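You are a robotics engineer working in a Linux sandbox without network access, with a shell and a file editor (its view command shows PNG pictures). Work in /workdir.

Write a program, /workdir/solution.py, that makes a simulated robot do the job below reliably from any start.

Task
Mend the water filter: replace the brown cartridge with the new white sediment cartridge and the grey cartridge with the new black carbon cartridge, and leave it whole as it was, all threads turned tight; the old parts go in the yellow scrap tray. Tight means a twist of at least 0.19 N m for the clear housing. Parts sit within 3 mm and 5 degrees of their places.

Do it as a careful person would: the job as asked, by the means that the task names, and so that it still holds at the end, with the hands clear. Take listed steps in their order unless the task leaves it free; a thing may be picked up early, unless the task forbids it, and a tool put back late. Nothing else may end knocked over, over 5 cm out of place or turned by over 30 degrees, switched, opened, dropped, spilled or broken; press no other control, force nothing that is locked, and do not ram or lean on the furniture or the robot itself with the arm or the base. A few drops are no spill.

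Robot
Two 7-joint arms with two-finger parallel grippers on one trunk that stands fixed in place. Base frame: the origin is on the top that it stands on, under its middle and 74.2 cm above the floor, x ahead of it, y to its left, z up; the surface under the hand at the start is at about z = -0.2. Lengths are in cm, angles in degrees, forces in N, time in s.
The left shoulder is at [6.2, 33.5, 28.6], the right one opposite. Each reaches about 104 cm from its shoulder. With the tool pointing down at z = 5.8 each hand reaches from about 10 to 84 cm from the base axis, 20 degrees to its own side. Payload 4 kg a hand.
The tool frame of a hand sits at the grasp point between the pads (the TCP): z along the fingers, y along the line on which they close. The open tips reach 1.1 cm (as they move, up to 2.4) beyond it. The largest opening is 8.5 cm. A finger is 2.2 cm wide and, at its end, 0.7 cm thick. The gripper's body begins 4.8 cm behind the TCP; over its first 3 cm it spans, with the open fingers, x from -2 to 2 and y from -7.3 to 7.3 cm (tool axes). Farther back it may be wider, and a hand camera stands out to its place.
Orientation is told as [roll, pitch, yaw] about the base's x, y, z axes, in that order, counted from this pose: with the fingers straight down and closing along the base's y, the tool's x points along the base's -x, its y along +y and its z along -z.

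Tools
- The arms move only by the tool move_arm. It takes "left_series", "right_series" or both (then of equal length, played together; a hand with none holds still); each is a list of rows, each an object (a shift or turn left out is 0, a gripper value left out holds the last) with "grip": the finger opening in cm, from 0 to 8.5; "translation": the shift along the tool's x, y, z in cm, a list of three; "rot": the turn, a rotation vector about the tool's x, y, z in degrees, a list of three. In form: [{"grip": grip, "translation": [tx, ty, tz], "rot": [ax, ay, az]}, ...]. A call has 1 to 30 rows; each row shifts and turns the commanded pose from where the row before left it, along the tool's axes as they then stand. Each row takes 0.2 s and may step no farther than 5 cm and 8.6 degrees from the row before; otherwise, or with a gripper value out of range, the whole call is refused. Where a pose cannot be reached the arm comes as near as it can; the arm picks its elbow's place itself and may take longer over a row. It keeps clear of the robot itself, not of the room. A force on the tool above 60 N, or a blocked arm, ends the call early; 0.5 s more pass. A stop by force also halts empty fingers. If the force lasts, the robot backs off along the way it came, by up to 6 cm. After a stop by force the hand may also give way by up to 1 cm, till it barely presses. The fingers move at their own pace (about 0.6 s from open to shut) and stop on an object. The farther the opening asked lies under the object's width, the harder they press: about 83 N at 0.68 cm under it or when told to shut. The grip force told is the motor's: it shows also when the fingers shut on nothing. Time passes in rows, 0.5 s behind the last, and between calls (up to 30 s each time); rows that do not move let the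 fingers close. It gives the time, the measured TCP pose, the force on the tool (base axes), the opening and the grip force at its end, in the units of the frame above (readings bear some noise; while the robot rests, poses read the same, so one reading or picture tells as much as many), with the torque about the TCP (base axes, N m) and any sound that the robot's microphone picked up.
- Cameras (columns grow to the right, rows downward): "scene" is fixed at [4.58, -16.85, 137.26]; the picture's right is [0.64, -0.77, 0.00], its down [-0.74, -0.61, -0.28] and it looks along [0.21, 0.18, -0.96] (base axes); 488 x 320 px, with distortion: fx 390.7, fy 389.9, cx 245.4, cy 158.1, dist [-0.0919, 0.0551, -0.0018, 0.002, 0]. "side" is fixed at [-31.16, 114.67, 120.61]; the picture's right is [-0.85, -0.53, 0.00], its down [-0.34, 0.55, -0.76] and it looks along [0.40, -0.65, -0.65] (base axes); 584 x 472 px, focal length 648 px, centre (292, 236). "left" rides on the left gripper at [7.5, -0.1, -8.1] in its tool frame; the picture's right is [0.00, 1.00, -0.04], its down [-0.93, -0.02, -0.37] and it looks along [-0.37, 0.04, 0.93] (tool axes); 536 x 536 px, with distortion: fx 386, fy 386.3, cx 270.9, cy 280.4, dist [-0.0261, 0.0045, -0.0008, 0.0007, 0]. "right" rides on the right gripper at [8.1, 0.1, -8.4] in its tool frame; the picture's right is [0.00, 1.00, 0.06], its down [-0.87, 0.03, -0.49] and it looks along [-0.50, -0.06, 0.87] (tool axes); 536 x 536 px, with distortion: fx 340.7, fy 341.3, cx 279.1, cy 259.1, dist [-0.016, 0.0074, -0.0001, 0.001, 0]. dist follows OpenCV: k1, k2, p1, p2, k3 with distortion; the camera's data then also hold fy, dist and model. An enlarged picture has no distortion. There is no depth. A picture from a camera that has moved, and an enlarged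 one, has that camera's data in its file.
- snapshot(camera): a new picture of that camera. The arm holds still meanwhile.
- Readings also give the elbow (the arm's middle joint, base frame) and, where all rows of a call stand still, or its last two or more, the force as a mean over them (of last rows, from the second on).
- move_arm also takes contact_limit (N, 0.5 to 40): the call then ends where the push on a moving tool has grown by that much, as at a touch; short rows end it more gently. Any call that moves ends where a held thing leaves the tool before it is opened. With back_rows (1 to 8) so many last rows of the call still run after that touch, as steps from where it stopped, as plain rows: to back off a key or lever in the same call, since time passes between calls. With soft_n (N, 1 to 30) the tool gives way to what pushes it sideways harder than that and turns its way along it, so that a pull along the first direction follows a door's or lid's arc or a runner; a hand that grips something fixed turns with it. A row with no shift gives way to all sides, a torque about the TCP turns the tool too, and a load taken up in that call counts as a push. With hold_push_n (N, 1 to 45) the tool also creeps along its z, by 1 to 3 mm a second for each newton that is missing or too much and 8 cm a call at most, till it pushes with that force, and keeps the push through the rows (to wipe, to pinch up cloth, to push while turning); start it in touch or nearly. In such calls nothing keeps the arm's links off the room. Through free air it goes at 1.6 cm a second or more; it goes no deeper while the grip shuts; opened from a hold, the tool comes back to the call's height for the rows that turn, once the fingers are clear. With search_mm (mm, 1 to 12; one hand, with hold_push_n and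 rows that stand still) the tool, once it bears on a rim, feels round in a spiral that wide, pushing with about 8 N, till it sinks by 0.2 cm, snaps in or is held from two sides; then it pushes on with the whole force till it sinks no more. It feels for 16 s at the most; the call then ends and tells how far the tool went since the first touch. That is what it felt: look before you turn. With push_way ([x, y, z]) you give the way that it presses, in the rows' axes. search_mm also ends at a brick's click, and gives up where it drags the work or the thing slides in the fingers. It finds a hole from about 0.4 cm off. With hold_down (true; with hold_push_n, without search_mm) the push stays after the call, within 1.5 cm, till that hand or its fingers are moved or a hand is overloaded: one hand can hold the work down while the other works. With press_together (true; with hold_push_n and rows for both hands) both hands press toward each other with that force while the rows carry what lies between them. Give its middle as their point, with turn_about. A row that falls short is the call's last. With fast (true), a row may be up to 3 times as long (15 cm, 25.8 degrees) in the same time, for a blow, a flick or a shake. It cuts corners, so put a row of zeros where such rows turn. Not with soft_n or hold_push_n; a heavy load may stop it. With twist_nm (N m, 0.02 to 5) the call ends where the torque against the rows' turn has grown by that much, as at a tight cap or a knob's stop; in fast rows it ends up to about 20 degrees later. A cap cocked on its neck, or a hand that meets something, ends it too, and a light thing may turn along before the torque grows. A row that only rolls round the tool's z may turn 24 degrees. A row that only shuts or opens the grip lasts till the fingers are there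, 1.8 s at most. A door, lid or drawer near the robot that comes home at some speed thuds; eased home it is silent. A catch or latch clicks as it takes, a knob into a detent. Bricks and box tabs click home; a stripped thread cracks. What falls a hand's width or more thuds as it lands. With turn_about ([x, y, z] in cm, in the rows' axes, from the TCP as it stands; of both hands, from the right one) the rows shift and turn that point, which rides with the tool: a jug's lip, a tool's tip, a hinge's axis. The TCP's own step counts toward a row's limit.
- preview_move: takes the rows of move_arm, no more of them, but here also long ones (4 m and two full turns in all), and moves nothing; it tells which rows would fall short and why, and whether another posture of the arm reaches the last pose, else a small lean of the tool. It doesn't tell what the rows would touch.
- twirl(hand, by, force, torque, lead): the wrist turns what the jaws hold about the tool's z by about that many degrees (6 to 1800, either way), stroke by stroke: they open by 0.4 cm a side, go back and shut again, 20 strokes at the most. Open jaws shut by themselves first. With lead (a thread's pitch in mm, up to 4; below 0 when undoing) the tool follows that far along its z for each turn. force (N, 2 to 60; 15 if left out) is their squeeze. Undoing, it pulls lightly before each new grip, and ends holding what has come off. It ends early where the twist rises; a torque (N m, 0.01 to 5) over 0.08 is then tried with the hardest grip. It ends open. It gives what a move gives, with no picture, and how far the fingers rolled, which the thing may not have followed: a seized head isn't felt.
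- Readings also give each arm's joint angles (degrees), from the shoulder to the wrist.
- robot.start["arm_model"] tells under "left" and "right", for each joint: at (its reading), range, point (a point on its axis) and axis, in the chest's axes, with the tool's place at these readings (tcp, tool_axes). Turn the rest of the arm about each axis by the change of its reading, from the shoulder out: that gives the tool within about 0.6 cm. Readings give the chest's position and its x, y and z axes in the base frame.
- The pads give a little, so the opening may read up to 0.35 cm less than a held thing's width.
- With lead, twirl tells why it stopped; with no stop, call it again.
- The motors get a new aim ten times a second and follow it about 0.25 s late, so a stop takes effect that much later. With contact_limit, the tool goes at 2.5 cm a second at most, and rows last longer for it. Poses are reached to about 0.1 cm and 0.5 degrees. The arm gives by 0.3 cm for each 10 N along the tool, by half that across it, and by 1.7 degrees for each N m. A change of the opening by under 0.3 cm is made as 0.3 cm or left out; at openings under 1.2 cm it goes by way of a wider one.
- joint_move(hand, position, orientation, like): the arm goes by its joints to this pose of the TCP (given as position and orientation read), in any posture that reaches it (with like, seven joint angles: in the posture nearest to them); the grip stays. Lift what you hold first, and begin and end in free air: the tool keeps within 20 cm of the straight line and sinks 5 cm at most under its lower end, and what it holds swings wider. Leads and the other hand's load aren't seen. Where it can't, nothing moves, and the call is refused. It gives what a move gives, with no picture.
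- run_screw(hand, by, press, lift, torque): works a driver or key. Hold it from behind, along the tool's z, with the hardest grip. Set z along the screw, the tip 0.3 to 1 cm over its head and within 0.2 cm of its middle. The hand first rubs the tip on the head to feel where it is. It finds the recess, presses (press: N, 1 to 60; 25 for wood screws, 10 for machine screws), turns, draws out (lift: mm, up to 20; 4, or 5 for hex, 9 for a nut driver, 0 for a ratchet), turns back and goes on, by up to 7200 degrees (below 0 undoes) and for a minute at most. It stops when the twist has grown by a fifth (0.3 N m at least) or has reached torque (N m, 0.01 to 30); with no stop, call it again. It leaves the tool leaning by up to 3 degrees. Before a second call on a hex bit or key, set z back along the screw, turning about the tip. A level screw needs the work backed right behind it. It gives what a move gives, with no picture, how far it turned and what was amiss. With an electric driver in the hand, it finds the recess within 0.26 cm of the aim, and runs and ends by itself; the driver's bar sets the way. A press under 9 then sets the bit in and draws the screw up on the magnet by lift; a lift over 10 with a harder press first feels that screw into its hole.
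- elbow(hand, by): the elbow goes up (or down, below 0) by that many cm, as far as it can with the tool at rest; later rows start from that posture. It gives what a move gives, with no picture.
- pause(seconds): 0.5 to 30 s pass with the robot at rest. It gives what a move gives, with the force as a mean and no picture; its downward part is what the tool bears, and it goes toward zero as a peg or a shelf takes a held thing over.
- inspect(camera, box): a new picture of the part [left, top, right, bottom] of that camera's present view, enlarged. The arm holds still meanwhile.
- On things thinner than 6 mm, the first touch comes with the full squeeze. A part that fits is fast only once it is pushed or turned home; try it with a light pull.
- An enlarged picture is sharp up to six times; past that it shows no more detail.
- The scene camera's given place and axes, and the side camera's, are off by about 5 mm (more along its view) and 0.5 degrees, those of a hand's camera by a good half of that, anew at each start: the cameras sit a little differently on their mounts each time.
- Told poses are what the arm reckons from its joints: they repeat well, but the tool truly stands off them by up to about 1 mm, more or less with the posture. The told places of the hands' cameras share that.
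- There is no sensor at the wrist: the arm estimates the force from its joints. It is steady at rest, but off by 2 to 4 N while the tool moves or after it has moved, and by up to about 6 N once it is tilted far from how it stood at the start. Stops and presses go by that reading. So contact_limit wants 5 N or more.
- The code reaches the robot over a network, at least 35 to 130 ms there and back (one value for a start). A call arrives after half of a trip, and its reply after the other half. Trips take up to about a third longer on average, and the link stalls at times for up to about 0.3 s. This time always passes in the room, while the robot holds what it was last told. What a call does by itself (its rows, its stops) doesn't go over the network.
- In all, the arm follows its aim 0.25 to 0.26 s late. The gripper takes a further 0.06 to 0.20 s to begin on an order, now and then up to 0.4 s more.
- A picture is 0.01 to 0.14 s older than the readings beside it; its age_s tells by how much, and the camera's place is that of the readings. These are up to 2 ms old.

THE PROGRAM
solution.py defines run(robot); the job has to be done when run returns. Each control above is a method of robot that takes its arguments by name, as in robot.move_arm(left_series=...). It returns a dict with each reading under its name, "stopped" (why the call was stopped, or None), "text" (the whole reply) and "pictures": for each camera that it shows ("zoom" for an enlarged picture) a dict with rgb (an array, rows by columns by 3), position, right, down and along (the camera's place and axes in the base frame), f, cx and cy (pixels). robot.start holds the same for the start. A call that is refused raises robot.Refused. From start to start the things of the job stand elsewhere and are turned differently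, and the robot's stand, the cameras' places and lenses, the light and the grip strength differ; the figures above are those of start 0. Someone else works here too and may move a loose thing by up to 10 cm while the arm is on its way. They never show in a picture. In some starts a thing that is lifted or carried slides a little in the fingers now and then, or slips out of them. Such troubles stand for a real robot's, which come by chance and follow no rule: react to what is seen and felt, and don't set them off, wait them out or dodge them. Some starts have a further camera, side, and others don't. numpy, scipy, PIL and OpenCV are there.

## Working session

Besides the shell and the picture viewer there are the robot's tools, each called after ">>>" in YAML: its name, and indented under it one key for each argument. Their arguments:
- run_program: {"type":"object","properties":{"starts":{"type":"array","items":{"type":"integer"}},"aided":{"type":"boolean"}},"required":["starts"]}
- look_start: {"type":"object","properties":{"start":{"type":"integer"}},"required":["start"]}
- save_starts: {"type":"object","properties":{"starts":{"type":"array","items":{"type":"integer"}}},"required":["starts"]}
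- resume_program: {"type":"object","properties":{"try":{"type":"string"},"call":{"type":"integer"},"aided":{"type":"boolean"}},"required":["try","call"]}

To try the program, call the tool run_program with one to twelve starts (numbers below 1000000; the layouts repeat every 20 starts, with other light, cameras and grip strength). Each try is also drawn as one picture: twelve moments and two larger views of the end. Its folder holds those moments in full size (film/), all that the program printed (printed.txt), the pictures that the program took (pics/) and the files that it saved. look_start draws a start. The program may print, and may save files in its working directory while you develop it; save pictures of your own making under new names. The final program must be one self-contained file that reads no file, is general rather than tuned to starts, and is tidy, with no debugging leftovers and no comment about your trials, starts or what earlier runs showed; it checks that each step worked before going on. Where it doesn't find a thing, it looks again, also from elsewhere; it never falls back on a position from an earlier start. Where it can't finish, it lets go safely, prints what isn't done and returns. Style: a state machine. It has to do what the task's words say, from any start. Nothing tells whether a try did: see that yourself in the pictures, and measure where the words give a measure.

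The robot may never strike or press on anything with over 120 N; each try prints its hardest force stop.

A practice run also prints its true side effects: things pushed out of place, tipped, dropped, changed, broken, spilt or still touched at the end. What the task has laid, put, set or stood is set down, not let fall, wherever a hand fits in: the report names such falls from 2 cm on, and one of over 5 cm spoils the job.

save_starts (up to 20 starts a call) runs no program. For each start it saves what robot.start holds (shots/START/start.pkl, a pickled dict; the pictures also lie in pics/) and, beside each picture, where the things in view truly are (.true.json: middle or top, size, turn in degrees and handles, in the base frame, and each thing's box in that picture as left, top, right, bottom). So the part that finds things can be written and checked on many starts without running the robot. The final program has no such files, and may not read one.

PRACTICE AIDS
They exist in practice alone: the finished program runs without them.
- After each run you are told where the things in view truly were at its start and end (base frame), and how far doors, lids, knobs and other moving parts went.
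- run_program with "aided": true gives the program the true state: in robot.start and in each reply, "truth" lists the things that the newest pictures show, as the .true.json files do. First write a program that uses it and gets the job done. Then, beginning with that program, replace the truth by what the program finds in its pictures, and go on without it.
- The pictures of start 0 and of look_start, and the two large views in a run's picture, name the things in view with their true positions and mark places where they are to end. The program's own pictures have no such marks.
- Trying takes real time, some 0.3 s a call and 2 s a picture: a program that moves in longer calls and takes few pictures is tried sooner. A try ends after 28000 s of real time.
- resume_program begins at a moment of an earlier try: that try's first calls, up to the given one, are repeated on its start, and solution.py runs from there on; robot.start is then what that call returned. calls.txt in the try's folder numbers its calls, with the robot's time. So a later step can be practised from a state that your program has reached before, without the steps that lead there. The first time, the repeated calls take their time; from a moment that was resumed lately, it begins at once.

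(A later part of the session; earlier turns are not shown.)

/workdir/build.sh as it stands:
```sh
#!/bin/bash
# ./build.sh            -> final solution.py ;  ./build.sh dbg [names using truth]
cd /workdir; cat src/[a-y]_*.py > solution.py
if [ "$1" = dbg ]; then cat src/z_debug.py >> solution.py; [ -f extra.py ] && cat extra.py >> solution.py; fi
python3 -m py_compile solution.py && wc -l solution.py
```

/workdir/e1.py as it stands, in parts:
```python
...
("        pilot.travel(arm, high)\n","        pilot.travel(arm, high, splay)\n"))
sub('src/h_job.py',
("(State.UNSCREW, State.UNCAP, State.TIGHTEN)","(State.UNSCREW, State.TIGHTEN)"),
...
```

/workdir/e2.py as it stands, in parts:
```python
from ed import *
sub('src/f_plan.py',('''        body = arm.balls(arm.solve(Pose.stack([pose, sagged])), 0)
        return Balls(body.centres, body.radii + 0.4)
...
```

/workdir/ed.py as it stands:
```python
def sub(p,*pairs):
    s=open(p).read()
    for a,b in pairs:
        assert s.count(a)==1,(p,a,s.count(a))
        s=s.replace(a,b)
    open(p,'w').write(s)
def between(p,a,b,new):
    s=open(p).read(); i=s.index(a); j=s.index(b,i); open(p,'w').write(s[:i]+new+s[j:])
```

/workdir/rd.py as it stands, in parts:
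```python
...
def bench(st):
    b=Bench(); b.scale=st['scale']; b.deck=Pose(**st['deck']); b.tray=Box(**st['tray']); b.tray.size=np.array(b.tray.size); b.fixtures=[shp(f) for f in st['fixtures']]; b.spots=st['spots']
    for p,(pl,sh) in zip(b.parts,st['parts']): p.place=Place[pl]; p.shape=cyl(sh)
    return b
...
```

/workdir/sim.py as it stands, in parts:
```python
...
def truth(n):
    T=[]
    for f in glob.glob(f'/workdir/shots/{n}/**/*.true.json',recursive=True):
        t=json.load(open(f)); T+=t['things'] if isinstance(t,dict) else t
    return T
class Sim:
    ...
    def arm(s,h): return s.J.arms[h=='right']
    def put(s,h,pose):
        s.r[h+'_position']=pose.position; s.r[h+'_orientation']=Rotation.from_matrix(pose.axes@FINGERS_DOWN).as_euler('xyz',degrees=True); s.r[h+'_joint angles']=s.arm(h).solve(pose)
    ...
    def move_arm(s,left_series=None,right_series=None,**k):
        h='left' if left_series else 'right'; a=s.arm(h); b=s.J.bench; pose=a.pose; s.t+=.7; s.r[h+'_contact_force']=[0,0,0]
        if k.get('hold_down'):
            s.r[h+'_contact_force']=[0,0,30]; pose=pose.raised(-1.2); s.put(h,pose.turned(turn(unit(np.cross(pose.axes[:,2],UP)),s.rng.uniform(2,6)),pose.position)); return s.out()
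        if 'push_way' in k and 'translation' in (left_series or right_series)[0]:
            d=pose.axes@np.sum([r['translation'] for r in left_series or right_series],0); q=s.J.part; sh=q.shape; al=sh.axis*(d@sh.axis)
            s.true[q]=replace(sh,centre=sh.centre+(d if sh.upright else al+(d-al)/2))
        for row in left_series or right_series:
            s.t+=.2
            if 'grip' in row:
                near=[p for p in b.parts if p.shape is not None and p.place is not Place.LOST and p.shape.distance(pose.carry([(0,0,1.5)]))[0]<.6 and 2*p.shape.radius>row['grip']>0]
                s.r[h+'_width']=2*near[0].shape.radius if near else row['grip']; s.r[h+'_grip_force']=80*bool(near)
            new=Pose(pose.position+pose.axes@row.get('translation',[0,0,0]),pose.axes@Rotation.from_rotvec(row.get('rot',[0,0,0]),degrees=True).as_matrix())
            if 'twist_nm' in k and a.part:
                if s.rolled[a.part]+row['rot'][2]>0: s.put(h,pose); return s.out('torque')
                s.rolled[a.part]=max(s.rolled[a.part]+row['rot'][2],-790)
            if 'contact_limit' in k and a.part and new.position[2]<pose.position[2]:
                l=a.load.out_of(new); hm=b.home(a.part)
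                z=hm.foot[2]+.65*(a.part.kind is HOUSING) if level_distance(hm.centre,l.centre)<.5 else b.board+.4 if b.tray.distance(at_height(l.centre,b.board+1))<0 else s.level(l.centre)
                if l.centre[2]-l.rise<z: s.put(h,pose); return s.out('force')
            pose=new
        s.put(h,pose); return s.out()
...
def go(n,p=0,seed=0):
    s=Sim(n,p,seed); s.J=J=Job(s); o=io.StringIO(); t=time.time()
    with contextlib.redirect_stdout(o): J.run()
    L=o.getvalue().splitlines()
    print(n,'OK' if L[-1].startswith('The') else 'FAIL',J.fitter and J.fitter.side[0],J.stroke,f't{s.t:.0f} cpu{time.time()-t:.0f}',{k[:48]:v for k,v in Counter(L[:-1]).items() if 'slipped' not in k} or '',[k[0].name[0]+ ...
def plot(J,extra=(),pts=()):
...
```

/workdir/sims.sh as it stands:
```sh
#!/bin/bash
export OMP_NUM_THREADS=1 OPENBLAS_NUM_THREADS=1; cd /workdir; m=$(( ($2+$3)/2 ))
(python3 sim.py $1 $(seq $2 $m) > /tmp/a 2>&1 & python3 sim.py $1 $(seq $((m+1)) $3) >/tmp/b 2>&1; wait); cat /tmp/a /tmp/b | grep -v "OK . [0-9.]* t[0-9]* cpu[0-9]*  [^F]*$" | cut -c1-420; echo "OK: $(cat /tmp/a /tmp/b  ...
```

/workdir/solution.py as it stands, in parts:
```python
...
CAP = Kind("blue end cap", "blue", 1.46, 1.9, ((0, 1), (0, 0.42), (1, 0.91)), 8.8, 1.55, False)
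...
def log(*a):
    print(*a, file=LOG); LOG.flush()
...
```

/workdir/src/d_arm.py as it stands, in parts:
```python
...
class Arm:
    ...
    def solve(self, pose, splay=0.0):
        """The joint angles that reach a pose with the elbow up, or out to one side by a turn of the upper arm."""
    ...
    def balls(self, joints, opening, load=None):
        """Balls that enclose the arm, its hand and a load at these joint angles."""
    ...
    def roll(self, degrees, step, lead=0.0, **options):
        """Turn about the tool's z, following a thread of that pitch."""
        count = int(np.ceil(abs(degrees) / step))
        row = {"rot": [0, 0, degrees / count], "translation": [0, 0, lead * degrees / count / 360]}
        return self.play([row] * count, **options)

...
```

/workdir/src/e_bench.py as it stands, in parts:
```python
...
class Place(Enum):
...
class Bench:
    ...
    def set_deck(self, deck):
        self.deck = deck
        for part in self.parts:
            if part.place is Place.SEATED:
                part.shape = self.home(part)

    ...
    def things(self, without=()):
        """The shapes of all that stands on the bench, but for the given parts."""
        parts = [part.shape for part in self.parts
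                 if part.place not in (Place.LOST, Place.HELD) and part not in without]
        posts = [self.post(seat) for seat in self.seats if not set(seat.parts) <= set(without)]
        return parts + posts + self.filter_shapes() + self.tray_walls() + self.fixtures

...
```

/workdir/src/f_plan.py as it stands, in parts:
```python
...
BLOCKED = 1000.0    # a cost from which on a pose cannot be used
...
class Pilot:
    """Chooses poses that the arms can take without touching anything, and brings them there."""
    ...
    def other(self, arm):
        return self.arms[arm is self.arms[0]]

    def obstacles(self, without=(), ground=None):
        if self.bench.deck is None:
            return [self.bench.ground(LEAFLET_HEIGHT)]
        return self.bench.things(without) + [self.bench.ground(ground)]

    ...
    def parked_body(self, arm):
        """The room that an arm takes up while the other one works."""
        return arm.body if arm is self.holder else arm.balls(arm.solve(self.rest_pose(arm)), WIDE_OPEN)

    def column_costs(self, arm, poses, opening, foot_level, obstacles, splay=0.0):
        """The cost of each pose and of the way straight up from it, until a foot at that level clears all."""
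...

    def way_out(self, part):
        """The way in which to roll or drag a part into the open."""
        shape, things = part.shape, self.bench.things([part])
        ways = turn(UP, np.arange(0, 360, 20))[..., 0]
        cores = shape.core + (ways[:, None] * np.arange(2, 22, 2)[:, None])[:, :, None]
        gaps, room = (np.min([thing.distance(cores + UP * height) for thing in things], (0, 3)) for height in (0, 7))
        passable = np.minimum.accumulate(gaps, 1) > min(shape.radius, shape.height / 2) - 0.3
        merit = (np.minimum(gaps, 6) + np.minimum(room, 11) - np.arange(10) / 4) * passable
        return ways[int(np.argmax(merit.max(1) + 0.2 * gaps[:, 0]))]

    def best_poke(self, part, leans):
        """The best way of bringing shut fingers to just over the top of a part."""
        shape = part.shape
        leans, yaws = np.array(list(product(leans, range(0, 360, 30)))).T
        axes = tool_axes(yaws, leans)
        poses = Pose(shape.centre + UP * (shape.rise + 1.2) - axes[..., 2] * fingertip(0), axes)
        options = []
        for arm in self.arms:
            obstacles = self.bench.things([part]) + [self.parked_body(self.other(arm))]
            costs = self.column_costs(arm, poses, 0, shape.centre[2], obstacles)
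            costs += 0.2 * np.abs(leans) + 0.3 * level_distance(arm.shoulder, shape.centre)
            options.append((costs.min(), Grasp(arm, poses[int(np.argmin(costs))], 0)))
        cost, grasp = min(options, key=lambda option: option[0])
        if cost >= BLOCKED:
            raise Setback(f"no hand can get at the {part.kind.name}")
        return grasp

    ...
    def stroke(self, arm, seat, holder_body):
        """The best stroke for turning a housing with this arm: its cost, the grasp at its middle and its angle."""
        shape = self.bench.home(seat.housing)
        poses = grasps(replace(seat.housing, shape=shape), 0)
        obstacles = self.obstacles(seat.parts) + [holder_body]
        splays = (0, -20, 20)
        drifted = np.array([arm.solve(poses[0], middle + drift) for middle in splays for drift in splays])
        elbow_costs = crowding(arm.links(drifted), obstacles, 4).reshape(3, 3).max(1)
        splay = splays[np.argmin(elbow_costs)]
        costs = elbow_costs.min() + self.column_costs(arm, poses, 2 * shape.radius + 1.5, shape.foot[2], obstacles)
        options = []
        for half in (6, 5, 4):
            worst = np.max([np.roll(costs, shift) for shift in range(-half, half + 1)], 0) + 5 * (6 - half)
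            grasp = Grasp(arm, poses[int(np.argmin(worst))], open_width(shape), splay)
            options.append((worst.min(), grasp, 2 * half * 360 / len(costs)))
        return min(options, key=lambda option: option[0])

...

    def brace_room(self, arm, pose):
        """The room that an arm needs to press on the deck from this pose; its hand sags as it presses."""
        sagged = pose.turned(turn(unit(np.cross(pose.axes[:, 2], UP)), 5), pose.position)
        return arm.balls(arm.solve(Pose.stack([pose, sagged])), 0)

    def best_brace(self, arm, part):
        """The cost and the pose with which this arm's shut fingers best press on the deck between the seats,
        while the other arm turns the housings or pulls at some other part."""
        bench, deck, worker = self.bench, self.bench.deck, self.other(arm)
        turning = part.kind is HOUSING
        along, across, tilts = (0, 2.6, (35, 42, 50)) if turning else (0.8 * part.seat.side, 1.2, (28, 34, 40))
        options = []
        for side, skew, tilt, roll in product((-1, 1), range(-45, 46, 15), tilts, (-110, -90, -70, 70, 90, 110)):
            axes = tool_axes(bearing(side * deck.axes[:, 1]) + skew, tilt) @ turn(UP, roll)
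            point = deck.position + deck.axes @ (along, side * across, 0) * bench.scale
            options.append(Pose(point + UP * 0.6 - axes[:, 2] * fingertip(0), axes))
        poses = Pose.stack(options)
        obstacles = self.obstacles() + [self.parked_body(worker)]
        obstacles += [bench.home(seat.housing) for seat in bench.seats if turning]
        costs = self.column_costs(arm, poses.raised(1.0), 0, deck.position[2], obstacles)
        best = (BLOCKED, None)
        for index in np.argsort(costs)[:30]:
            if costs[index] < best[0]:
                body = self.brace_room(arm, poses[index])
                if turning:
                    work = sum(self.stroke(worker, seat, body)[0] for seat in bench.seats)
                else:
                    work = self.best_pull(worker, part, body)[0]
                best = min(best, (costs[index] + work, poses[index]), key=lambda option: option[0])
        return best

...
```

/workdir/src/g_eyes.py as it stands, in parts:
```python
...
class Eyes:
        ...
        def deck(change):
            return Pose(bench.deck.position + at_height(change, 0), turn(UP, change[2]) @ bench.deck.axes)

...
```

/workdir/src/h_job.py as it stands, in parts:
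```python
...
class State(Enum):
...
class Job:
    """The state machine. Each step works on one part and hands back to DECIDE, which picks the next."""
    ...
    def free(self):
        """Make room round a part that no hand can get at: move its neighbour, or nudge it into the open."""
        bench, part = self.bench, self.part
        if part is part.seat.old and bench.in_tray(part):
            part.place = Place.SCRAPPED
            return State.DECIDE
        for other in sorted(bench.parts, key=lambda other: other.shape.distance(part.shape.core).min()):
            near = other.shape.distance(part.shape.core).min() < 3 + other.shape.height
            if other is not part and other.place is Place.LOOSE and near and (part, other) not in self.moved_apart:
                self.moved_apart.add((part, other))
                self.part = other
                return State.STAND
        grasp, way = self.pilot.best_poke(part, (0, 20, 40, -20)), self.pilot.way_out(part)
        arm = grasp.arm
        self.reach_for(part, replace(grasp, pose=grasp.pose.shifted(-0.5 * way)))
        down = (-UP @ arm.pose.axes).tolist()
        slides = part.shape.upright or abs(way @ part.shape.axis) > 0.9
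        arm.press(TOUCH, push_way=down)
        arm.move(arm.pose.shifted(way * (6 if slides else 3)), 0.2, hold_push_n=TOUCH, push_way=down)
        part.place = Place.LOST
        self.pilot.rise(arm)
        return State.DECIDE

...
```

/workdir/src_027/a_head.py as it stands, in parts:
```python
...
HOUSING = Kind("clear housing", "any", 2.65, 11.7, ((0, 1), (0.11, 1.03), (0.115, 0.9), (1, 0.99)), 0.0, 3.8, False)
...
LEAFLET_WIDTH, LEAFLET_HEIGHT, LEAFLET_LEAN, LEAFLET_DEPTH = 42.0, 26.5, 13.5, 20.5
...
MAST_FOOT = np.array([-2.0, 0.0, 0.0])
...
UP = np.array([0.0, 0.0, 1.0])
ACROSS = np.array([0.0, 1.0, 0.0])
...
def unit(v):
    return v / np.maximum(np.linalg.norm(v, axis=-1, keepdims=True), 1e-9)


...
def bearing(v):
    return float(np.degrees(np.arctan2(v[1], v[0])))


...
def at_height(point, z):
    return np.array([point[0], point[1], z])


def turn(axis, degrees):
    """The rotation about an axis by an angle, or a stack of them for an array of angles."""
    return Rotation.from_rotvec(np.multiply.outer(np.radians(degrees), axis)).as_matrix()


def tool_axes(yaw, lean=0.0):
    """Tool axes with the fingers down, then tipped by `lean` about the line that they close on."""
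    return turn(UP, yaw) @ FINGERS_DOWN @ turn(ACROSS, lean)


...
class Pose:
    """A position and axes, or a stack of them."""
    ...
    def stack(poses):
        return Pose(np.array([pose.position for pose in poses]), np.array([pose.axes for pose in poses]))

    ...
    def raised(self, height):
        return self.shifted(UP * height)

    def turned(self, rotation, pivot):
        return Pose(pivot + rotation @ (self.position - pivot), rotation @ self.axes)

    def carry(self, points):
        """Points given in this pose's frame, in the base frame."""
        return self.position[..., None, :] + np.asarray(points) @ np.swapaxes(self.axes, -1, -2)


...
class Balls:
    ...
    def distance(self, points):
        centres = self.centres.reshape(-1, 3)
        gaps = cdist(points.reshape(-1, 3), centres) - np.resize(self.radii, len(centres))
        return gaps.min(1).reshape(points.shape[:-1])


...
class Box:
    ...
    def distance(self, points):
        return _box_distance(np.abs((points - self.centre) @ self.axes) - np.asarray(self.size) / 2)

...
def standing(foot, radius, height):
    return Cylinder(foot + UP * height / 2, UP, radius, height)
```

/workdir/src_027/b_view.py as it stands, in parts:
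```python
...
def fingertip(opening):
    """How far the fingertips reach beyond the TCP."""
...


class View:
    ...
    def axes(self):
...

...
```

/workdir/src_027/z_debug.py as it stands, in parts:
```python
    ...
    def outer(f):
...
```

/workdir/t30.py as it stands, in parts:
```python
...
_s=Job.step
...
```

```bash
cd /workdir && cat > t36.py <<'EOF'
from sim import *
_h=Job.hold_filter
rng=np.random.default_rng(1); OUT=[]
_b=Pilot.best_brace
def bb(P,arm,part):
    r=_b(P,arm,part); P.last=r; return r
Pilot.best_brace=bb
def hf(J,arm,part,force):
    P=J.pilot; P.last=None; _h(J,arm,part,force)
    if P.last and part.kind is HOUSING:
        c,pose=P.last; res=Counter(); v=P.variety; P.variety=0
        for k in range(12):
            ax=unit(np.cross(pose.axes[:,2],UP)); R=Rotation.from_rotvec(ax*rng.uniform(0,5)+np.cross(UP,ax)*rng.uniform(-3.5,3.5)+UP*rng.uniform(-1,1),degrees=True).as_matrix()
            body=arm.balls(arm.solve(pose.turned(R,pose.position).raised(-.2),rng.uniform(-8,4)*arm.sign),0)
            for seat in J.bench.seats:
                cc,g,s=P.stroke(J.fitter,seat,body); res['X' if cc>=BLOCKED else int(s)]+=1
        OUT.append((round(c),dict(res))); P.variety=v
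Job.hold_filter=hf
for n in sys.argv[1:]:
    OUT.clear(); go(int(n)); print('     ',*OUT,flush=True)
EOF
export OMP_NUM_THREADS=1; (python3 t36.py $(seq 0 19) > /tmp/a 2>&1 & python3 t36.py $(seq 20 39) > /tmp/b 2>&1; wait); cat /tmp/a /tmp/b | paste - - | sed 's/t1[0-9]* cpu[0-9]*//' | cut -c1-200
```

```text
0 OK l 144.0    	      (28, {144: 23, 120: 1}) (26, {96: 12, 144: 12})
1 OK r 144.0    	      (14, {144: 24}) (13, {144: 24})
2 OK r 144.0    	      (9, {144: 24}) (9, {144: 24})
3 OK r 144.0    	      (28, {144: 21, 120: 3}) (25, {96: 12, 144: 12})
4 OK l 144.0    	      (18, {144: 24}) (17, {144: 24})
5 OK r 120.0    	      (39, {144: 10, 120: 13, 96: 1}) (38, {120: 12, 144: 11, 96: 1})
6 OK l 144.0   ['Sbla1'] 	      (15, {144: 24}) (14, {144: 24})
7 OK r 144.0   ['Sbla1'] 	      (17, {120: 3, 144: 21}) (17, {144: 23, 120: 1})
8 OK r 144.0    	      (14, {144: 24}) (14, {144: 24})
9 OK l 144.0   ['Swhi1'] 	      (13, {144: 24}) (15, {144: 24})
10 OK l 144.0    	      (13, {144: 24}) (13, {144: 24})
11 OK r 144.0    	      (7, {144: 24}) (7, {144: 24})
12 OK r 144.0    	      (14, {144: 24}) (14, {144: 24})
13 OK r 96.0    	      (53, {96: 24}) (49, {96: 22, 'X': 2})
14 OK l 144.0    	      (33, {96: 5, 'X': 7, 120: 6, 144: 6}) (32, {120: 9, 144: 7, 'X': 6, 96: 2})
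15 OK r 144.0    	      (7, {144: 24}) (7, {144: 24})
16 OK r 144.0    	      (22, {144: 24}) (22, {144: 24})
17 OK r 144.0    	      (16, {144: 24}) (16, {144: 24})
18 OK l 144.0    	      (12, {144: 24}) (14, {144: 23, 'X': 1})
19 OK r 144.0    	      (8, {144: 24}) (7, {144: 24})
20 OK l 144.0    	      (28, {144: 23, 120: 1}) (26, {96: 12, 144: 12})
21 OK r 144.0    	      (14, {144: 24}) (13, {144: 24})
22 OK r 144.0    	      (9, {144: 24}) (9, {144: 24})
23 OK r 144.0    	      (28, {144: 21, 120: 3}) (25, {96: 12, 144: 12})
24 OK l 144.0    	      (17, {144: 24}) (17, {144: 24})
25 OK r 120.0    	      (35, {144: 12, 120: 11, 96: 1}) (34, {144: 12, 120: 11, 96: 1})
26 OK l 144.0   ['Sbla1'] 	      (15, {144: 24}) (14, {144: 24})
27 OK r 144.0   ['Sbla1'] 	      (17, {120: 3, 144: 21}) (17, {144: 23, 120: 1})
28 OK r 144.0    	      (14, {144: 24}) (14, {144: 24})
29 OK l 144.0   ['Swhi1'] 	      (13, {144: 24}) (15, {144: 24})
30 OK l 144.0    	      (13, {144: 24}) (13, {144: 24})
31 OK r 144.0    	      (7, {144: 24}) (9, {144: 24})
32 OK r 144.0    	      (14, {144: 24}) (14, {144: 24})
33 OK r 96.0    	      (47, {96: 22, 120: 2}) (43, {96: 24})
34 OK l 144.0    	      (33, {96: 5, 'X': 7, 120: 6, 144: 6}) (33, {120: 9, 144: 7, 'X': 6, 96: 2})
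35 OK r 144.0    	      (8, {144: 24}) (7, {144: 24})
36 OK r 144.0    	      (22, {144: 24}) (22, {144: 24})
37 OK r 144.0    	      (16, {144: 24}) (16, {144: 24})
38 OK l 144.0    	      (12, {144: 24}) (14, {144: 23, 'X': 1})
39 OK r 144.0    	      (8, {144: 24}) (7, {144: 24})
```

```bash
cd /workdir && python3 - <<'EOF'
from ed import *
between('src/f_plan.py','    def brace_room(self, arm, pose):','    def best_brace','''    def brace_room(self, arm, pose):
        """The room that an arm needs to press on the deck from this pose; its hand sags and sways as it presses."""
        aside = unit(np.cross(pose.axes[:, 2], UP))
        tilts = [turn(aside, sag) @ turn(np.cross(UP, aside), sway) for sag, sway in product((1, 4), (-2.5, 2.5))]
        return arm.balls(arm.solve(Pose.stack([pose.turned(tilt, pose.position) for tilt in tilts])), 0)

''')
sub('src/f_plan.py',("""        for half in (6, 5, 4):
            worst = np.max([np.roll(costs, shift) for shift in range(-half, half + 1)], 0) + 5 * (6 - half)
""","""        for half, slowness in ((6, 0), (5, 5), (4, 10), (3, 60)):
            worst = np.max([np.roll(costs, shift) for shift in range(-half, half + 1)], 0) + slowness
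"""))
sub('sim.py',("""s.put(h,pose.turned(turn(unit(np.cross(pose.axes[:,2],UP)),s.rng.uniform(2,6)),pose.position)); return""",
"""ax=unit(np.cross(pose.axes[:,2],UP)); s.put(h,pose.turned(turn(ax,s.rng.uniform(0,5))@turn(np.cross(UP,ax),s.rng.uniform(-3,3)),pose.position)); return"""))
EOF
./build.sh; export OMP_NUM_THREADS=1; (python3 t36.py $(seq 0 9) > /tmp/a 2>&1 & python3 t36.py $(seq 10 19) > /tmp/b 2>&1; wait); cat /tmp/a /tmp/b | paste - - | sed 's/t1[0-9]* //' | cut -c1-200; python3 - <<'EOF'
from sim import *
for n in (13,33,14,34,18,38,114,105,5,25):
    T=truth(n); c=[tt(T,k) for k in('brown cartridge','grey cartridge')]
    if all(c): print(n,c[0][0]['centre'],c[1][0]['centre'])
EOF
```

```text
2157 solution.py
0 OK l 144.0 cpu15   	      (25, {144: 23, 120: 1}) (24, {144: 22, 120: 2})
1 OK r 144.0 cpu11   	      (13, {144: 24}) (13, {144: 24})
2 OK r 144.0 cpu16   	      (9, {144: 24}) (9, {144: 24})
3 OK r 144.0 cpu16   	      (25, {144: 21, 120: 3}) (25, {144: 23, 120: 1})
4 OK l 144.0 cpu15   	      (18, {144: 24}) (18, {144: 24})
5 OK r 96.0 cpu8   	      (47, {144: 10, 120: 13, 96: 1}) (46, {120: 12, 144: 11, 96: 1})
6 OK l 144.0 cpu17  ['Sbla1'] 	      (16, {144: 24}) (15, {144: 24})
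7 OK r 144.0 cpu17  ['Sbla1'] 	      (19, {120: 3, 144: 21}) (19, {144: 23, 120: 1})
8 OK r 144.0 cpu19   	      (15, {144: 24}) (15, {144: 24})
9 OK l 144.0 cpu16  ['Swhi1'] 	      (13, {144: 24}) (13, {144: 24})
10 OK l 144.0 cpu23   	      (16, {144: 23, 120: 1}) (15, {144: 24})
11 OK r 144.0 cpu16   	      (7, {144: 24}) (7, {144: 24})
12 OK r 144.0 cpu21   	      (15, {144: 24}) (15, {144: 24})
13 OK l 96.0 cpu9   	      (89, {96: 23, 72: 1}) (85, {96: 23, 72: 1})
14 OK r 96.0 cpu11   	      (36, {96: 20, 120: 4}) (34, {120: 10, 96: 14})
15 OK r 144.0 cpu19   	      (7, {144: 24}) (7, {144: 24})
16 OK r 144.0 cpu13   	      (22, {144: 24}) (22, {144: 24})
17 OK r 144.0 cpu18   	      (17, {144: 23, 120: 1}) (16, {144: 24})
18 OK l 144.0 cpu15   	      (14, {144: 24}) (16, {144: 24})
19 OK r 144.0 cpu21   	      (9, {144: 24}) (8, {144: 24})
13 [34.2, 5.6, 8.8] [34.3, -4.5, 8.8]
33 [34.2, 5.6, 8.8] [34.3, -4.6, 8.8]
14 [34.7, 5.5, 10.1] [31.9, -5.8, 10.1]
34 [34.7, 5.5, 10.1] [31.9, -5.8, 10.1]
18 [37.9, 7.2, 9.9] [36.3, -4.2, 9.9]
38 [37.9, 7.2, 9.9] [36.3, -4.2, 9.9]
5 [33.5, 3.5, 9.3] [33.1, -7.6, 9.3]
25 [33.5, 3.5, 9.3] [33.1, -7.7, 9.3]
```

```bash
cd /workdir && cat > t37.py <<'EOF'
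from sim import *
def make(seed):
    r=np.random.default_rng(seed); s=Sim(13,0); s.J=J=Job(s); b=J.bench; P=J.pilot
    b.scale=r.uniform(.96,1.15); x,y,yaw=r.uniform(31,38),r.uniform(-12,9),r.uniform(-105,-77)
    b.set_deck(Pose(np.array([x,y,r.uniform(.2,1)+3.7*b.scale]),turn(UP,yaw)))
    b.fixtures=[standing(MAST_FOOT,5.5,40)]+[standing(at_height(a.shoulder,0),6,33) for a in P.arms]
    A=turn(UP,r.uniform(-8,5)); foot=np.array([x+r.uniform(18,22),y,b.table])-A[:,0]*9.65; sh=A@turn(ACROSS,27)
    b.fixtures+=[Box(foot+A@[6.75,0,13.25]+sh[:,0],sh,(3,43,31)),Box(foot+A[:,0]*(LEAFLET_DEPTH+20),A,(40,300,300))]
    return J,f'{seed} x{x:.0f} y{y:.0f} yaw{yaw:.0f} s{b.scale:.2f}'
if __name__=='__main__':
  for seed in sys.argv[1:]:
    J,name=make(int(seed)); b=J.bench; t=time.time()
    c=[round(J.pilot.best_brace(a,b.seats[0].housing)[0]) for a in J.arms]
    for x in b.seats: x.housing.place=Place.LOST
    u=[min(round(J.pilot.best_brace(a,x.cap)[0]) for a in J.arms) for x in b.seats]
    print(min(c),name,c,u,f'{time.time()-t:.0f}s',flush=True)
EOF
export OMP_NUM_THREADS=1; (python3 t37.py $(seq 0 39) > /tmp/a 2>&1 & python3 t37.py $(seq 40 79) > /tmp/b 2>&1; wait); cat /tmp/a /tmp/b | sort -n | awk 'NR%10==1 || NR>62'
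```

```text
9 55 x37 y-7 yaw-99 s1.12 [9, 33] [6, 3] 6s
11 7 x37 y4 yaw-99 s1.08 [27, 11] [3, 7] 6s
20 14 x34 y3 yaw-81 s1.12 [45, 20] [5, 5] 5s
23 9 x33 y1 yaw-83 s1.13 [53, 23] [5, 5] 5s
30 52 x35 y-1 yaw-105 s1.08 [30, 52] [6, 5] 5s
37 61 x36 y2 yaw-85 s1.03 [37, 43] [4, 7] 7s
49 56 x31 y9 yaw-85 s1.10 [49, 56] [6, 7] 7s
53 11 x34 y1 yaw-104 s0.98 [53, 142] [4, 6] 4s
54 20 x34 y-9 yaw-90 s1.01 [54, 1000] [3, 4] 5s
57 24 x34 y0 yaw-91 s1.02 [57, 71] [5, 5] 5s
59 38 x33 y3 yaw-87 s1.05 [59, 91] [6, 5] 4s
63 2 x33 y5 yaw-102 s1.01 [1000, 63] [4, 7] 5s
63 36 x34 y7 yaw-94 s0.99 [167, 63] [4, 6] 5s
65 29 x35 y-1 yaw-98 s0.97 [65, 81] [6, 6] 4s
65 67 x32 y-1 yaw-97 s1.04 [65, 127] [7, 6] 3s
74 30 x34 y-10 yaw-88 s1.00 [74, 92] [3, 4] 6s
79 73 x33 y-6 yaw-77 s1.05 [79, 114] [5, 3] 6s
82 22 x32 y-10 yaw-87 s1.03 [82, 153] [4, 6] 6s
86 54 x35 y-10 yaw-89 s1.00 [86, 1000] [3, 4] 6s
88 65 x35 y-4 yaw-99 s0.97 [88, 105] [7, 5] 5s
96 44 x33 y-3 yaw-78 s0.98 [96, 1000] [7, 4] 4s
96 60 x31 y-11 yaw-77 s1.02 [96, 1000] [6, 3] 6s
147 25 x31 y-7 yaw-95 s0.99 [1000, 147] [5, 6] 5s
1000 3 x33 y5 yaw-89 s0.98 [1000, 1000] [6, 7] 5s
1000 75 x32 y2 yaw-86 s1.00 [1000, 1000] [7, 7] 6s
```

```bash
cd /workdir && cat > t38.py <<'EOF'
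from t37 import *
for seed in sys.argv[1:]:
  J,name=make(int(seed)); b=bench=J.bench; P=J.pilot; deck=b.deck; print(name)
  for arm in J.arms:
    worker=P.other(arm); opts=list(product((-1,1),range(-45,46,15),(28,35,42,50),(-110,-90,-70,70,90,110),(2.6,3.6))); poses=[]
    for side,skew,tilt,roll,ac in opts:
        axes=tool_axes(bearing(side*deck.axes[:,1])+skew,tilt)@turn(UP,roll); poses.append(Pose(deck.position+deck.axes@(0,side*ac,0)*b.scale+UP*.6-axes[:,2]*fingertip(0),axes))
    poses=Pose.stack(poses); obs=P.obstacles()+[P.parked_body(worker)]
    c=P.column_costs(arm,poses.raised(1.),0,deck.position[2],obs); ok=np.flatnonzero(c<1000)
    r=sorted((round(c[i]+sum(P.stroke(worker,s,P.brace_room(arm,poses[i]))[0] for s in b.seats)),round(c[i]),opts[i]) for i in ok)
    print('  ',arm.side,len(ok),r[:4],[x for x in r if x[2][4]==2.6][:1])
EOF
export OMP_NUM_THREADS=1; (python3 t38.py 3 25 54 > /tmp/a 2>&1 & python3 t38.py 75 44 65 > /tmp/b 2>&1; wait); cat /tmp/a /tmp/b
```

```text
3 x33 y5 yaw-89 s0.98
   left 69 [(85, 23, (-1, 0, 35, -90, 3.6)), (85, 23, (-1, 0, 35, 90, 3.6)), (119, 26, (-1, 0, 35, -110, 3.6)), (119, 26, (-1, 0, 35, 110, 3.6))] [(1069, 23, (1, 45, 42, 90, 2.6))]
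   right 77 [(58, 7, (-1, 30, 42, -90, 3.6)), (63, 11, (-1, -30, 42, 90, 3.6)), (96, 6, (-1, 30, 42, -110, 3.6)), (99, 10, (-1, -30, 42, 110, 3.6))] [(1041, 5, (-1, -30, 42, 110, 2.6))]
25 x31 y-7 yaw-95 s0.99
   left 70 [(1040, 11, (-1, -30, 42, 110, 2.6)), (1042, 5, (-1, 30, 35, -90, 3.6)), (1042, 5, (-1, 30, 35, 90, 3.6)), (1046, 12, (-1, -30, 42, -90, 2.6))] [(1040, 11, (-1, -30, 42, 110, 2.6))]
   right 89 [(143, 28, (-1, 0, 35, -90, 2.6)), (167, 28, (-1, 0, 35, 90, 2.6)), (1066, 6, (1, -45, 35, 90, 3.6)), (1069, 28, (1, -45, 42, 90, 2.6))] [(143, 28, (-1, 0, 35, -90, 2.6))]
54 x35 y-10 yaw-89 s1.00
   left 108 [(25, 4, (-1, -45, 50, 90, 3.6)), (40, 3, (-1, -45, 50, 110, 3.6)), (40, 4, (-1, 0, 35, 90, 3.6)), (41, 5, (-1, 0, 35, -90, 3.6))] [(85, 5, (-1, 15, 42, -90, 2.6))]
   right 89 [(127, 4, (-1, -15, 35, 90, 3.6)), (161, 4, (-1, -15, 35, 110, 3.6)), (177, 29, (-1, -15, 35, -110, 3.6)), (1100, 4, (-1, -15, 35, -90, 3.6))] [(2071, 8, (-1, -15, 42, -90, 2.6))]
75 x32 y2 yaw-86 s1.00
   left 105 [(72, 19, (-1, -15, 35, 90, 3.6)), (124, 35, (-1, -15, 35, -110, 3.6)), (164, 19, (-1, -15, 35, 110, 3.6)), (192, 35, (-1, -15, 35, 70, 3.6))] [(1057, 16, (1, 45, 42, -90, 2.6))]
   right 87 [(105, 8, (-1, 15, 35, -90, 3.6)), (133, 9, (-1, 15, 35, -110, 3.6)), (133, 34, (-1, 15, 35, 110, 3.6)), (1046, 6, (-1, -30, 35, 90, 3.6))] [(1058, 8, (-1, 15, 35, -90, 2.6))]
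44 x33 y-3 yaw-78 s0.98
   left 89 [(55, 25, (-1, 15, 42, -110, 3.6)), (62, 24, (-1, 15, 42, 90, 3.6)), (62, 25, (-1, 15, 42, -90, 3.6)), (85, 27, (-1, 15, 42, 110, 3.6))] [(95, 7, (-1, 15, 42, -90, 2.6))]
   right 48 [(53, 5, (-1, 0, 35, -90, 3.6)), (53, 6, (-1, 0, 35, 90, 3.6)), (96, 8, (-1, 0, 35, -110, 3.6)), (99, 8, (-1, 0, 35, 110, 3.6))] [(1082, 9, (-1, -30, 35, 90, 2.6))]
65 x35 y-4 yaw-99 s0.97
   left 89 [(34, 6, (-1, -15, 42, 110, 3.6)), (50, 6, (-1, -15, 42, -90, 3.6)), (50, 6, (-1, -15, 42, 90, 3.6)), (85, 9, (-1, -15, 42, -110, 3.6))] [(87, 5, (-1, -15, 42, 90, 2.6))]
   right 107 [(103, 7, (-1, 15, 42, -90, 2.6)), (107, 8, (-1, 0, 35, -110, 3.6)), (112, 5, (-1, 0, 35, -90, 3.6)), (113, 5, (-1, 0, 35, 90, 3.6))] [(103, 7, (-1, 15, 42, -90, 2.6))]
```

```bash
cd /workdir && python3 - <<'EOF'
from ed import *
sub('src/f_plan.py',("""        options = []
        for side, skew, tilt, roll in product((-1, 1), range(-45, 46, 15), tilts, (-110, -90, -70, 70, 90, 110)):
            axes = tool_axes(bearing(side * deck.axes[:, 1]) + skew, tilt) @ turn(UP, roll)
            point = deck.position + deck.axes @ (along, side * across, 0) * bench.scale
            options.append(Pose(point + UP * 0.6 - axes[:, 2] * fingertip(0), axes))
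        poses = Pose.stack(options)
""","""        styles = product((-1, 1), (0, 0.8), range(-45, 46, 15), tilts, (-110, -90, -70, 70, 90, 110))
        sides, outward, skews, leans, rolls = np.array(list(styles)).T
        axes = tool_axes(bearing(deck.axes[:, 0]) + 90 * sides + skews, leans) @ turn(UP, rolls)
        points = deck.carry((np.outer(sides * (across + outward), ACROSS) + (along, 0, 0)) * bench.scale)
        poses = Pose(points + UP * 0.6 - axes[..., 2] * fingertip(0), axes)
"""),("""        costs = self.column_costs(arm, poses.raised(1.0), 0, deck.position[2], obstacles)
        best = (BLOCKED, None)
        for index in np.argsort(costs)[:30]:
""","""        costs = 100 * outward + self.column_costs(arm, poses.raised(1.0), 0, deck.position[2], obstacles)
        best = (BLOCKED, None)
        for index in np.argsort(costs):
"""))
EOF
./build.sh; export OMP_NUM_THREADS=1; (python3 t37.py 3 25 54 55 14 > /tmp/a 2>&1 & python3 t37.py 75 44 65 7 9 > /tmp/b 2>&1; wait); cat /tmp/a /tmp/b; (python3 t36.py $(seq 0 9) > /tmp/a 2>&1 & python3 t36.py $(seq 10 19) > /tmp/b 2>&1; wait); cat /tmp/a /tmp/b | paste - - | sed 's/t1[0-9]* //' | cut -c1-200
```

```text
2156 solution.py
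167 3 x33 y5 yaw-89 s0.98 [167, 174] [6, 7] 9s
147 25 x31 y-7 yaw-95 s0.99 [1000, 147] [5, 6] 9s
86 54 x35 y-10 yaw-89 s1.00 [86, 1000] [3, 4] 10s
9 55 x37 y-7 yaw-99 s1.12 [9, 33] [6, 3] 11s
20 14 x34 y3 yaw-81 s1.12 [45, 20] [5, 5] 7s
152 75 x32 y2 yaw-86 s1.00 [152, 192] [7, 7] 7s
96 44 x33 y-3 yaw-78 s0.98 [96, 144] [7, 4] 5s
88 65 x35 y-4 yaw-99 s0.97 [88, 105] [7, 5] 10s
11 7 x37 y4 yaw-99 s1.08 [27, 11] [3, 7] 8s
23 9 x33 y1 yaw-83 s1.13 [53, 23] [5, 5] 6s
0 OK l 144.0 cpu19   	      (25, {144: 23, 120: 1}) (24, {144: 22, 120: 2})
1 OK r 144.0 cpu20   	      (13, {144: 24}) (13, {144: 24})
2 OK r 144.0 cpu23   	      (9, {144: 24}) (9, {144: 24})
3 OK r 144.0 cpu21   	      (25, {144: 21, 120: 3}) (25, {144: 23, 120: 1})
4 OK l 144.0 cpu20   	      (18, {144: 24}) (18, {144: 24})
5 OK r 96.0 cpu11   	      (47, {144: 10, 120: 13, 96: 1}) (46, {120: 12, 144: 11, 96: 1})
6 OK l 144.0 cpu26  ['Sbla1'] 	      (16, {144: 24}) (15, {144: 24})
7 OK r 144.0 cpu25  ['Sbla1'] 	      (19, {120: 3, 144: 21}) (19, {144: 23, 120: 1})
8 OK r 144.0 cpu28   	      (15, {144: 24}) (15, {144: 24})
9 OK l 144.0 cpu21  ['Swhi1'] 	      (13, {144: 24}) (13, {144: 24})
10 OK l 144.0 cpu50   	      (16, {144: 23, 120: 1}) (15, {144: 24})
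11 OK r 144.0 cpu22   	      (7, {144: 24}) (7, {144: 24})
12 OK r 144.0 cpu30   	      (15, {144: 24}) (15, {144: 24})
13 OK l 96.0 cpu12   	      (89, {96: 23, 72: 1}) (85, {96: 23, 72: 1})
14 OK r 96.0 cpu13   	      (36, {96: 20, 120: 4}) (34, {120: 10, 96: 14})
15 OK r 144.0 cpu26   	      (7, {144: 24}) (7, {144: 24})
16 OK r 144.0 cpu32   	      (22, {144: 24}) (22, {144: 24})
17 OK r 144.0 cpu28   	      (17, {144: 23, 120: 1}) (16, {144: 24})
18 OK l 144.0 cpu15   	      (14, {144: 24}) (16, {144: 24})
19 OK r 144.0 cpu27   	      (9, {144: 24}) (8, {144: 24})
```

```bash
cd /workdir && (./sims.sh 0.03 40 119; ./sims.sh -0.3 0 39) > /tmp/sims.out 2>&1; cat /tmp/sims.out | cut -c1-330
```

```text
Still running in the background as job /tmp/bash_jobs.1000/bdcf7daac14a (pid 10511).
```

```bash
cd /workdir && cat /tmp/sims.out | cut -c1-330; ls extra.py 2>&1
```

```text
26 OK l 144.0 t1626 cpu30  ['Sbla1', 'Scle3', 'Fcle2'] [('black carbon cartridge', ([54., 44., 4.]), ([0., 0., 1.])), ('clear housing', ([48., 7., 4.]), ([ 0.1, -1. , 0. ]))]
31 FAIL r 144.0 t953 cpu21 {'FREE: no hand can get at the blue end cap': 7} ['Sblu9', 'Fblu9'] [('blue end cap', ([46., -9., 1.]), ([-0., -0., -1.]))]
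17 OK r 144.0 t1503 cpu32  ['Sblu2', 'Fblu1', 'Sbla1'] [('blue end cap', ([ 37., -18.,  2.]), ([ 1. , -0.3, 0. ])), ('black carbon cartridge', ([ 28., -11.,  2.]), ([0.5, 0.9, 0. ]))]
33 OK r 96.0 t1759 cpu26  ['Sblu4', 'Fblu1', 'Sbla1', 'Scle1'] [('blue end cap', ([34., 14., 2.]), ([-0., -0., -1.])), ('clear housing', ([21., -5., 3.]), ([0.8, 0.6, 0. ]))]
OK: 79
OK: 40
ls: cannot access 'extra.py': No such file or directory
```

```bash
cd /workdir && python3 - <<'EOF'
from ed import *
sub('src/h_job.py',("best_poke(part, (0, 20, 40, -20))","best_poke(part, range(-50, 51, 10))"))
sub('src/f_plan.py',("product(leans, range(0, 360, 30))","product(leans, range(0, 360, 15))"))
EOF
export OMP_NUM_THREADS=1; (python3 t30.py 71 0.03 > /tmp/a 2>&1 & python3 t30.py 111 0.03 > /tmp/b 2>&1; wait); tail -n 1 /tmp/a /tmp/b | cut -c1-300; grep -h "FREE\|STAND" /tmp/a /tmp/b | head -20; head -2 /tmp/a
```

```text
==> /tmp/a <==
31 FAIL r 144.0 t954 cpu21 {'FREE: no hand can get at the blue end cap': 7} ['Sblu9', 'Fblu9'] [('blue end cap', ([46., -9., 1.]), ([-0., -0., -1.]))]

==> /tmp/b <==
31 OK r 144.0 t1329 cpu21   
STAND blue end cap 1 [46.  -8.9  0.9] [-0. -0. -1.]
FREE blue end cap 1 [46.  -8.9  0.9] [-0. -0. -1.]
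STAND blue end cap 1 [ 45.  -14.8   0.9] [-0. -0. -1.]
FREE blue end cap 1 [ 45.  -14.8   0.9] [-0. -0. -1.]
STAND blue end cap 1 [ 45.  -14.8   0.9] [-0. -0. -1.]
FREE blue end cap 1 [ 45.  -14.8   0.9] [-0. -0. -1.]
STAND blue end cap 1 [ 45.  -14.8   0.9] [-0. -0. -1.]
FREE blue end cap 1 [ 45.  -14.8   0.9] [-0. -0. -1.]
STAND blue end cap 1 [ 45.  -14.8   0.9] [-0. -0. -1.]
FREE blue end cap 1 [ 45.  -14.8   0.9] [-0. -0. -1.]
STAND blue end cap 1 [ 45.  -14.8   0.9] [-0. -0. -1.]
FREE blue end cap 1 [ 45.  -14.8   0.9] [-0. -0. -1.]
STAND blue end cap 1 [ 45.  -14.8   0.9] [-0. -0. -1.]
FREE blue end cap 1 [ 45.  -14.8   0.9] [-0. -0. -1.]
STAND blue end cap 1 [ 45.  -14.8   0.9] [-0. -0. -1.]
FREE blue end cap 1 [ 45.  -14.8   0.9] [-0. -0. -1.]
STAND blue end cap 1 [ 45.  -14.8   0.9] [-0. -0. -1.]
FREE blue end cap 1 [ 45.  -14.8   0.9] [-0. -0. -1.]
31 FAIL r 144.0 t954 cpu21 {'FREE: no hand can get at the blue end cap': 7} ['Sblu9', 'Fblu9'] [('blue end cap', ([46., -9., 1.]), ([-0., -0., -1.]))]
UNSCREW clear housing -1 [39.4  0.7 11.8] [0. 0. 1.]
UNSCREW clear housing 1 [ 37.3 -10.8  11.8] [0. 0. 1.]
```

```bash
cd /workdir && cat > t39.py <<'EOF'
from sim import *
J=go(31,0.03,1); P=J.pilot; part=J.part; shape=part.shape
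leans,yaws=np.array(list(product(range(-50,51,10),range(0,360,15)))).T; axes=tool_axes(yaws,leans)
poses=Pose(shape.centre+UP*(shape.rise+1.2)-axes[...,2]*fingertip(0),axes)
for arm in J.arms: why(J,arm,poses,0,J.bench.things([part]),(0,4,10),2)
cv2.imwrite('view/t30.png',plot(J))
EOF
python3 t39.py | cut -c1-200
```

```text
31 FAIL r 144.0 t954 cpu21 {'FREE: no hand can get at the blue end cap': 7} ['Sblu9', 'Fblu9'] [('blue end cap', ([46., -9., 1.]), ([-0., -0., -1.]))]
    left rise 0 [ 51.  55.   0.  65.   0.  59. -96.] True gap -0.32 Cylinder [ 37.3 -10.8  10.1] ball 17
    left rise 0 [ 40.  57.   0.  66. -23.  61. 107.] True gap -0.40 Box [55.59 -8.53 12.61] ball 17
    left rise 4 [ 46.  54.   0.  60. -10.  68. 109.] True gap 2.06 Box [ 38.97 -19.49   9.53] ball 26
    left rise 4 [ 46.  56.   0.  55.  -9.  73. 122.] True gap 2.06 Box [ 38.97 -19.49   9.53] ball 26
    left rise 10 [ 41.  54.   0.  51. -19.  82. 113.] True gap 4.05 Box [55.59 -8.53 12.61] ball 20
    left rise 10 [ 40.  50.   0.  61. -21.  72. 102.] True gap 4.02 Box [ 38.97 -19.49   9.53] ball 2
    right rise 0 [ 12.  43.  -0.  99. -22.  51. 138.] True gap -0.29 Box [55.59 -8.53 12.61] ball 6
    right rise 0 [ 25.  37.  -0. 109.  -0.  35.  20.] True gap -0.32 Cylinder [ 37.3 -10.8  10.1] ball 17
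    right rise 4 [ 12.  39.  -0.  97. -20.  57. 136.] True gap 1.52 Box [55.59 -8.53 12.61] ball 6
    right rise 4 [ 29.  28.  -0. 117.  11.  27. -38.] True gap 1.43 Cylinder [ 37.3  -10.8   10.84] ball 20
    right rise 10 [  29.   40.   -0.   81.    5.   78. -166.] True gap 4.02 Box [ 38.97 -19.49   9.53] ball 2
    right rise 10 [ 22.  32.  -0.  92.  -4.  64. 160.] True gap 3.93 Box [ 38.97 -19.49   9.53] ball 13
```

View /workdir/view/t30.png

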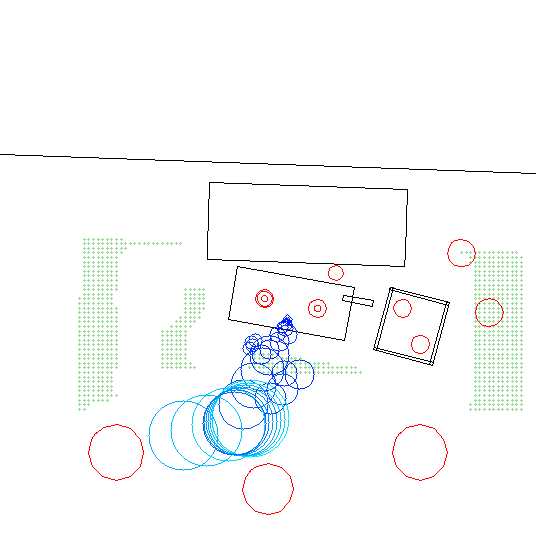

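```bash
cd /workdir && python3 - <<'EOF'
from ed import *
sub('src/h_job.py',("best_poke(part, range(-50, 51, 10))","best_poke(part, range(0, 51, 10))"))
sub('src/f_plan.py',("""        leans, yaws = np.array(list(product(leans, range(0, 360, 15)))).T
        axes = tool_axes(yaws, leans)
""","""        leans, yaws, rolls = np.array(list(product(leans, range(0, 360, 15), range(0, 360, 45)))).T
        axes = tool_axes(yaws, leans) @ turn(UP, rolls)
"""))
EOF
export OMP_NUM_THREADS=1; python3 t30.py 71 0.03 2>&1 | grep "FREE\|STAND\|OK\|FAIL" | cut -c1-200
cat > extra.py <<'EOF'
# force the rarely used steps once
_decide = Job.decide
FORCED = set()
def decide(self):
    st = _decide(self)
    p = self.part
    if st in (State.STAND, State.FIT) and p.place is Place.LOOSE and p.kind not in FORCED and (st is State.STAND or p.kind is CAP):
        FORCED.add(p.kind); self.moved_apart |= {(p, o) for o in self.bench.parts}
        log('FORCED FREE', p.shape.centre, p.shape.axis, 'way', self.pilot.way_out(p))
        return State.FREE
    return st
Job.decide = decide
EOF
./build.sh dbg && sed -i 's/product((-1, 1), (0, 0.8), range/product((-1, 1), (0.8,) if turning else (0,), range/' solution.py && grep -n "(0.8,)" solution.py
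```

```text
STAND blue end cap 1 [46.  -8.9  0.9] [-0. -0. -1.]
FREE blue end cap 1 [46.  -8.9  0.9] [-0. -0. -1.]
STAND blue end cap 1 [ 45.  -14.8   0.9] [-0. -0. -1.]
FREE blue end cap 1 [ 45.  -14.8   0.9] [-0. -0. -1.]
STAND blue end cap 1 [ 44.  -20.7   0.9] [-0. -0. -1.]
FREE blue end cap 1 [ 44.  -20.7   0.9] [-0. -0. -1.]
STAND blue end cap 1 [ 44.  -20.7   0.9] [-0. -0. -1.]
FREE blue end cap 1 [ 44.  -20.7   0.9] [-0. -0. -1.]
STAND blue end cap 1 [ 44.  -20.7   0.9] [-0. -0. -1.]
FREE blue end cap 1 [ 44.  -20.7   0.9] [-0. -0. -1.]
STAND blue end cap 1 [ 44.  -20.7   0.9] [-0. -0. -1.]
FREE blue end cap 1 [ 44.  -20.7   0.9] [-0. -0. -1.]
STAND blue end cap 1 [ 44.  -20.7   0.9] [-0. -0. -1.]
FREE blue end cap 1 [ 44.  -20.7   0.9] [-0. -0. -1.]
STAND blue end cap 1 [ 44.  -20.7   0.9] [-0. -0. -1.]
FREE blue end cap 1 [ 44.  -20.7   0.9] [-0. -0. -1.]
STAND blue end cap 1 [ 44.  -20.7   0.9] [-0. -0. -1.]
FREE blue end cap 1 [ 44.  -20.7   0.9] [-0. -0. -1.]
31 FAIL r 144.0 t1017 cpu22 {'FREE: no hand can get at the blue end cap': 6} ['Sblu9', 'Fblu9'] [('blue end cap', ([46., -9., 1.]), ([-0., -0., -1.]))]
2293 solution.py
1341:        styles = product((-1, 1), (0.8,) if turning else (0,), range(-45, 46, 15), tilts, (-110, -90, -70, 70, 90, 110))
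```

```bash
cd /workdir && python3 - <<'EOF'
from ed import *
between('src/f_plan.py','    def way_out(self, part):','    def best_poke','''    def way_out(self, part):
        """The way in which to roll or drag a part into the open, and how far that is."""
        shape, things = part.shape, self.bench.things([part])
        ways, lengths = turn(UP, np.arange(0, 360, 10))[..., 0], np.arange(2, 22, 2)
        cores = shape.core + (ways[:, None] * lengths[:, None])[:, :, None]
        gaps, room = (np.min([thing.distance(cores + UP * height) for thing in things], (0, 3)) for height in (0, 7))
        passable = np.minimum.accumulate(gaps, 1) > min(shape.radius, shape.height / 2) - 0.3
        merit = (np.minimum(gaps, 6) + np.minimum(room, 11) - np.abs(lengths - 6) / 8) * passable + 0.2 * gaps[:, :1]
        way, length = np.unravel_index(np.argmax(merit), merit.shape)
        return ways[way], lengths[length]

''')
sub('src/h_job.py',("""        grasp, way = self.pilot.best_poke(part, range(0, 51, 10)), self.pilot.way_out(part)
""","""        grasp, (way, length) = self.pilot.best_poke(part, range(0, 51, 10)), self.pilot.way_out(part)
"""),("way * (6 if slides else 3)","way * (length if slides else 3)"))
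EOF
export OMP_NUM_THREADS=1; python3 t30.py 71 0.03 2>&1 | grep "FREE\|STAND\|OK\|FAIL" | cut -c1-200 | uniq | head
```

```text
STAND blue end cap 1 [46.  -8.9  0.9] [-0. -0. -1.]
FREE blue end cap 1 [46.  -8.9  0.9] [-0. -0. -1.]
STAND blue end cap 1 [ 45.7 -10.8   0.9] [-0. -0. -1.]
FREE blue end cap 1 [ 45.7 -10.8   0.9] [-0. -0. -1.]
STAND blue end cap 1 [ 44.6 -16.7   0.9] [-0. -0. -1.]
FREE blue end cap 1 [ 44.6 -16.7   0.9] [-0. -0. -1.]
STAND blue end cap 1 [ 44.6 -22.7   0.9] [-0. -0. -1.]
FREE blue end cap 1 [ 44.6 -22.7   0.9] [-0. -0. -1.]
STAND blue end cap 1 [ 42.5 -22.4   0.9] [-0. -0. -1.]
FREE blue end cap 1 [ 42.5 -22.4   0.9] [-0. -0. -1.]
```

```bash
cd /workdir && export OMP_NUM_THREADS=1; python3 t30.py 71 0.03 2>&1 | grep "STAND\|OK\|FAIL" | cut -c1-200 | uniq | tail -n 6
```

```text
STAND blue end cap 1 [ 44.6 -16.7   0.9] [-0. -0. -1.]
STAND blue end cap 1 [ 44.6 -22.7   0.9] [-0. -0. -1.]
STAND blue end cap 1 [ 42.5 -22.4   0.9] [-0. -0. -1.]
STAND blue end cap 1 [ 40.4 -22.    0.9] [-0. -0. -1.]
STAND blue end cap 1 [ 38.2 -21.6   0.9] [-0. -0. -1.]
31 FAIL r 144.0 t1355 cpu24 {'FREE: no hand can get at the blue end cap': 2} ['Sblu9', 'Fblu9'] [('blue end cap', ([46., -9., 1.]), ([-0., -0., -1.]))]
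```

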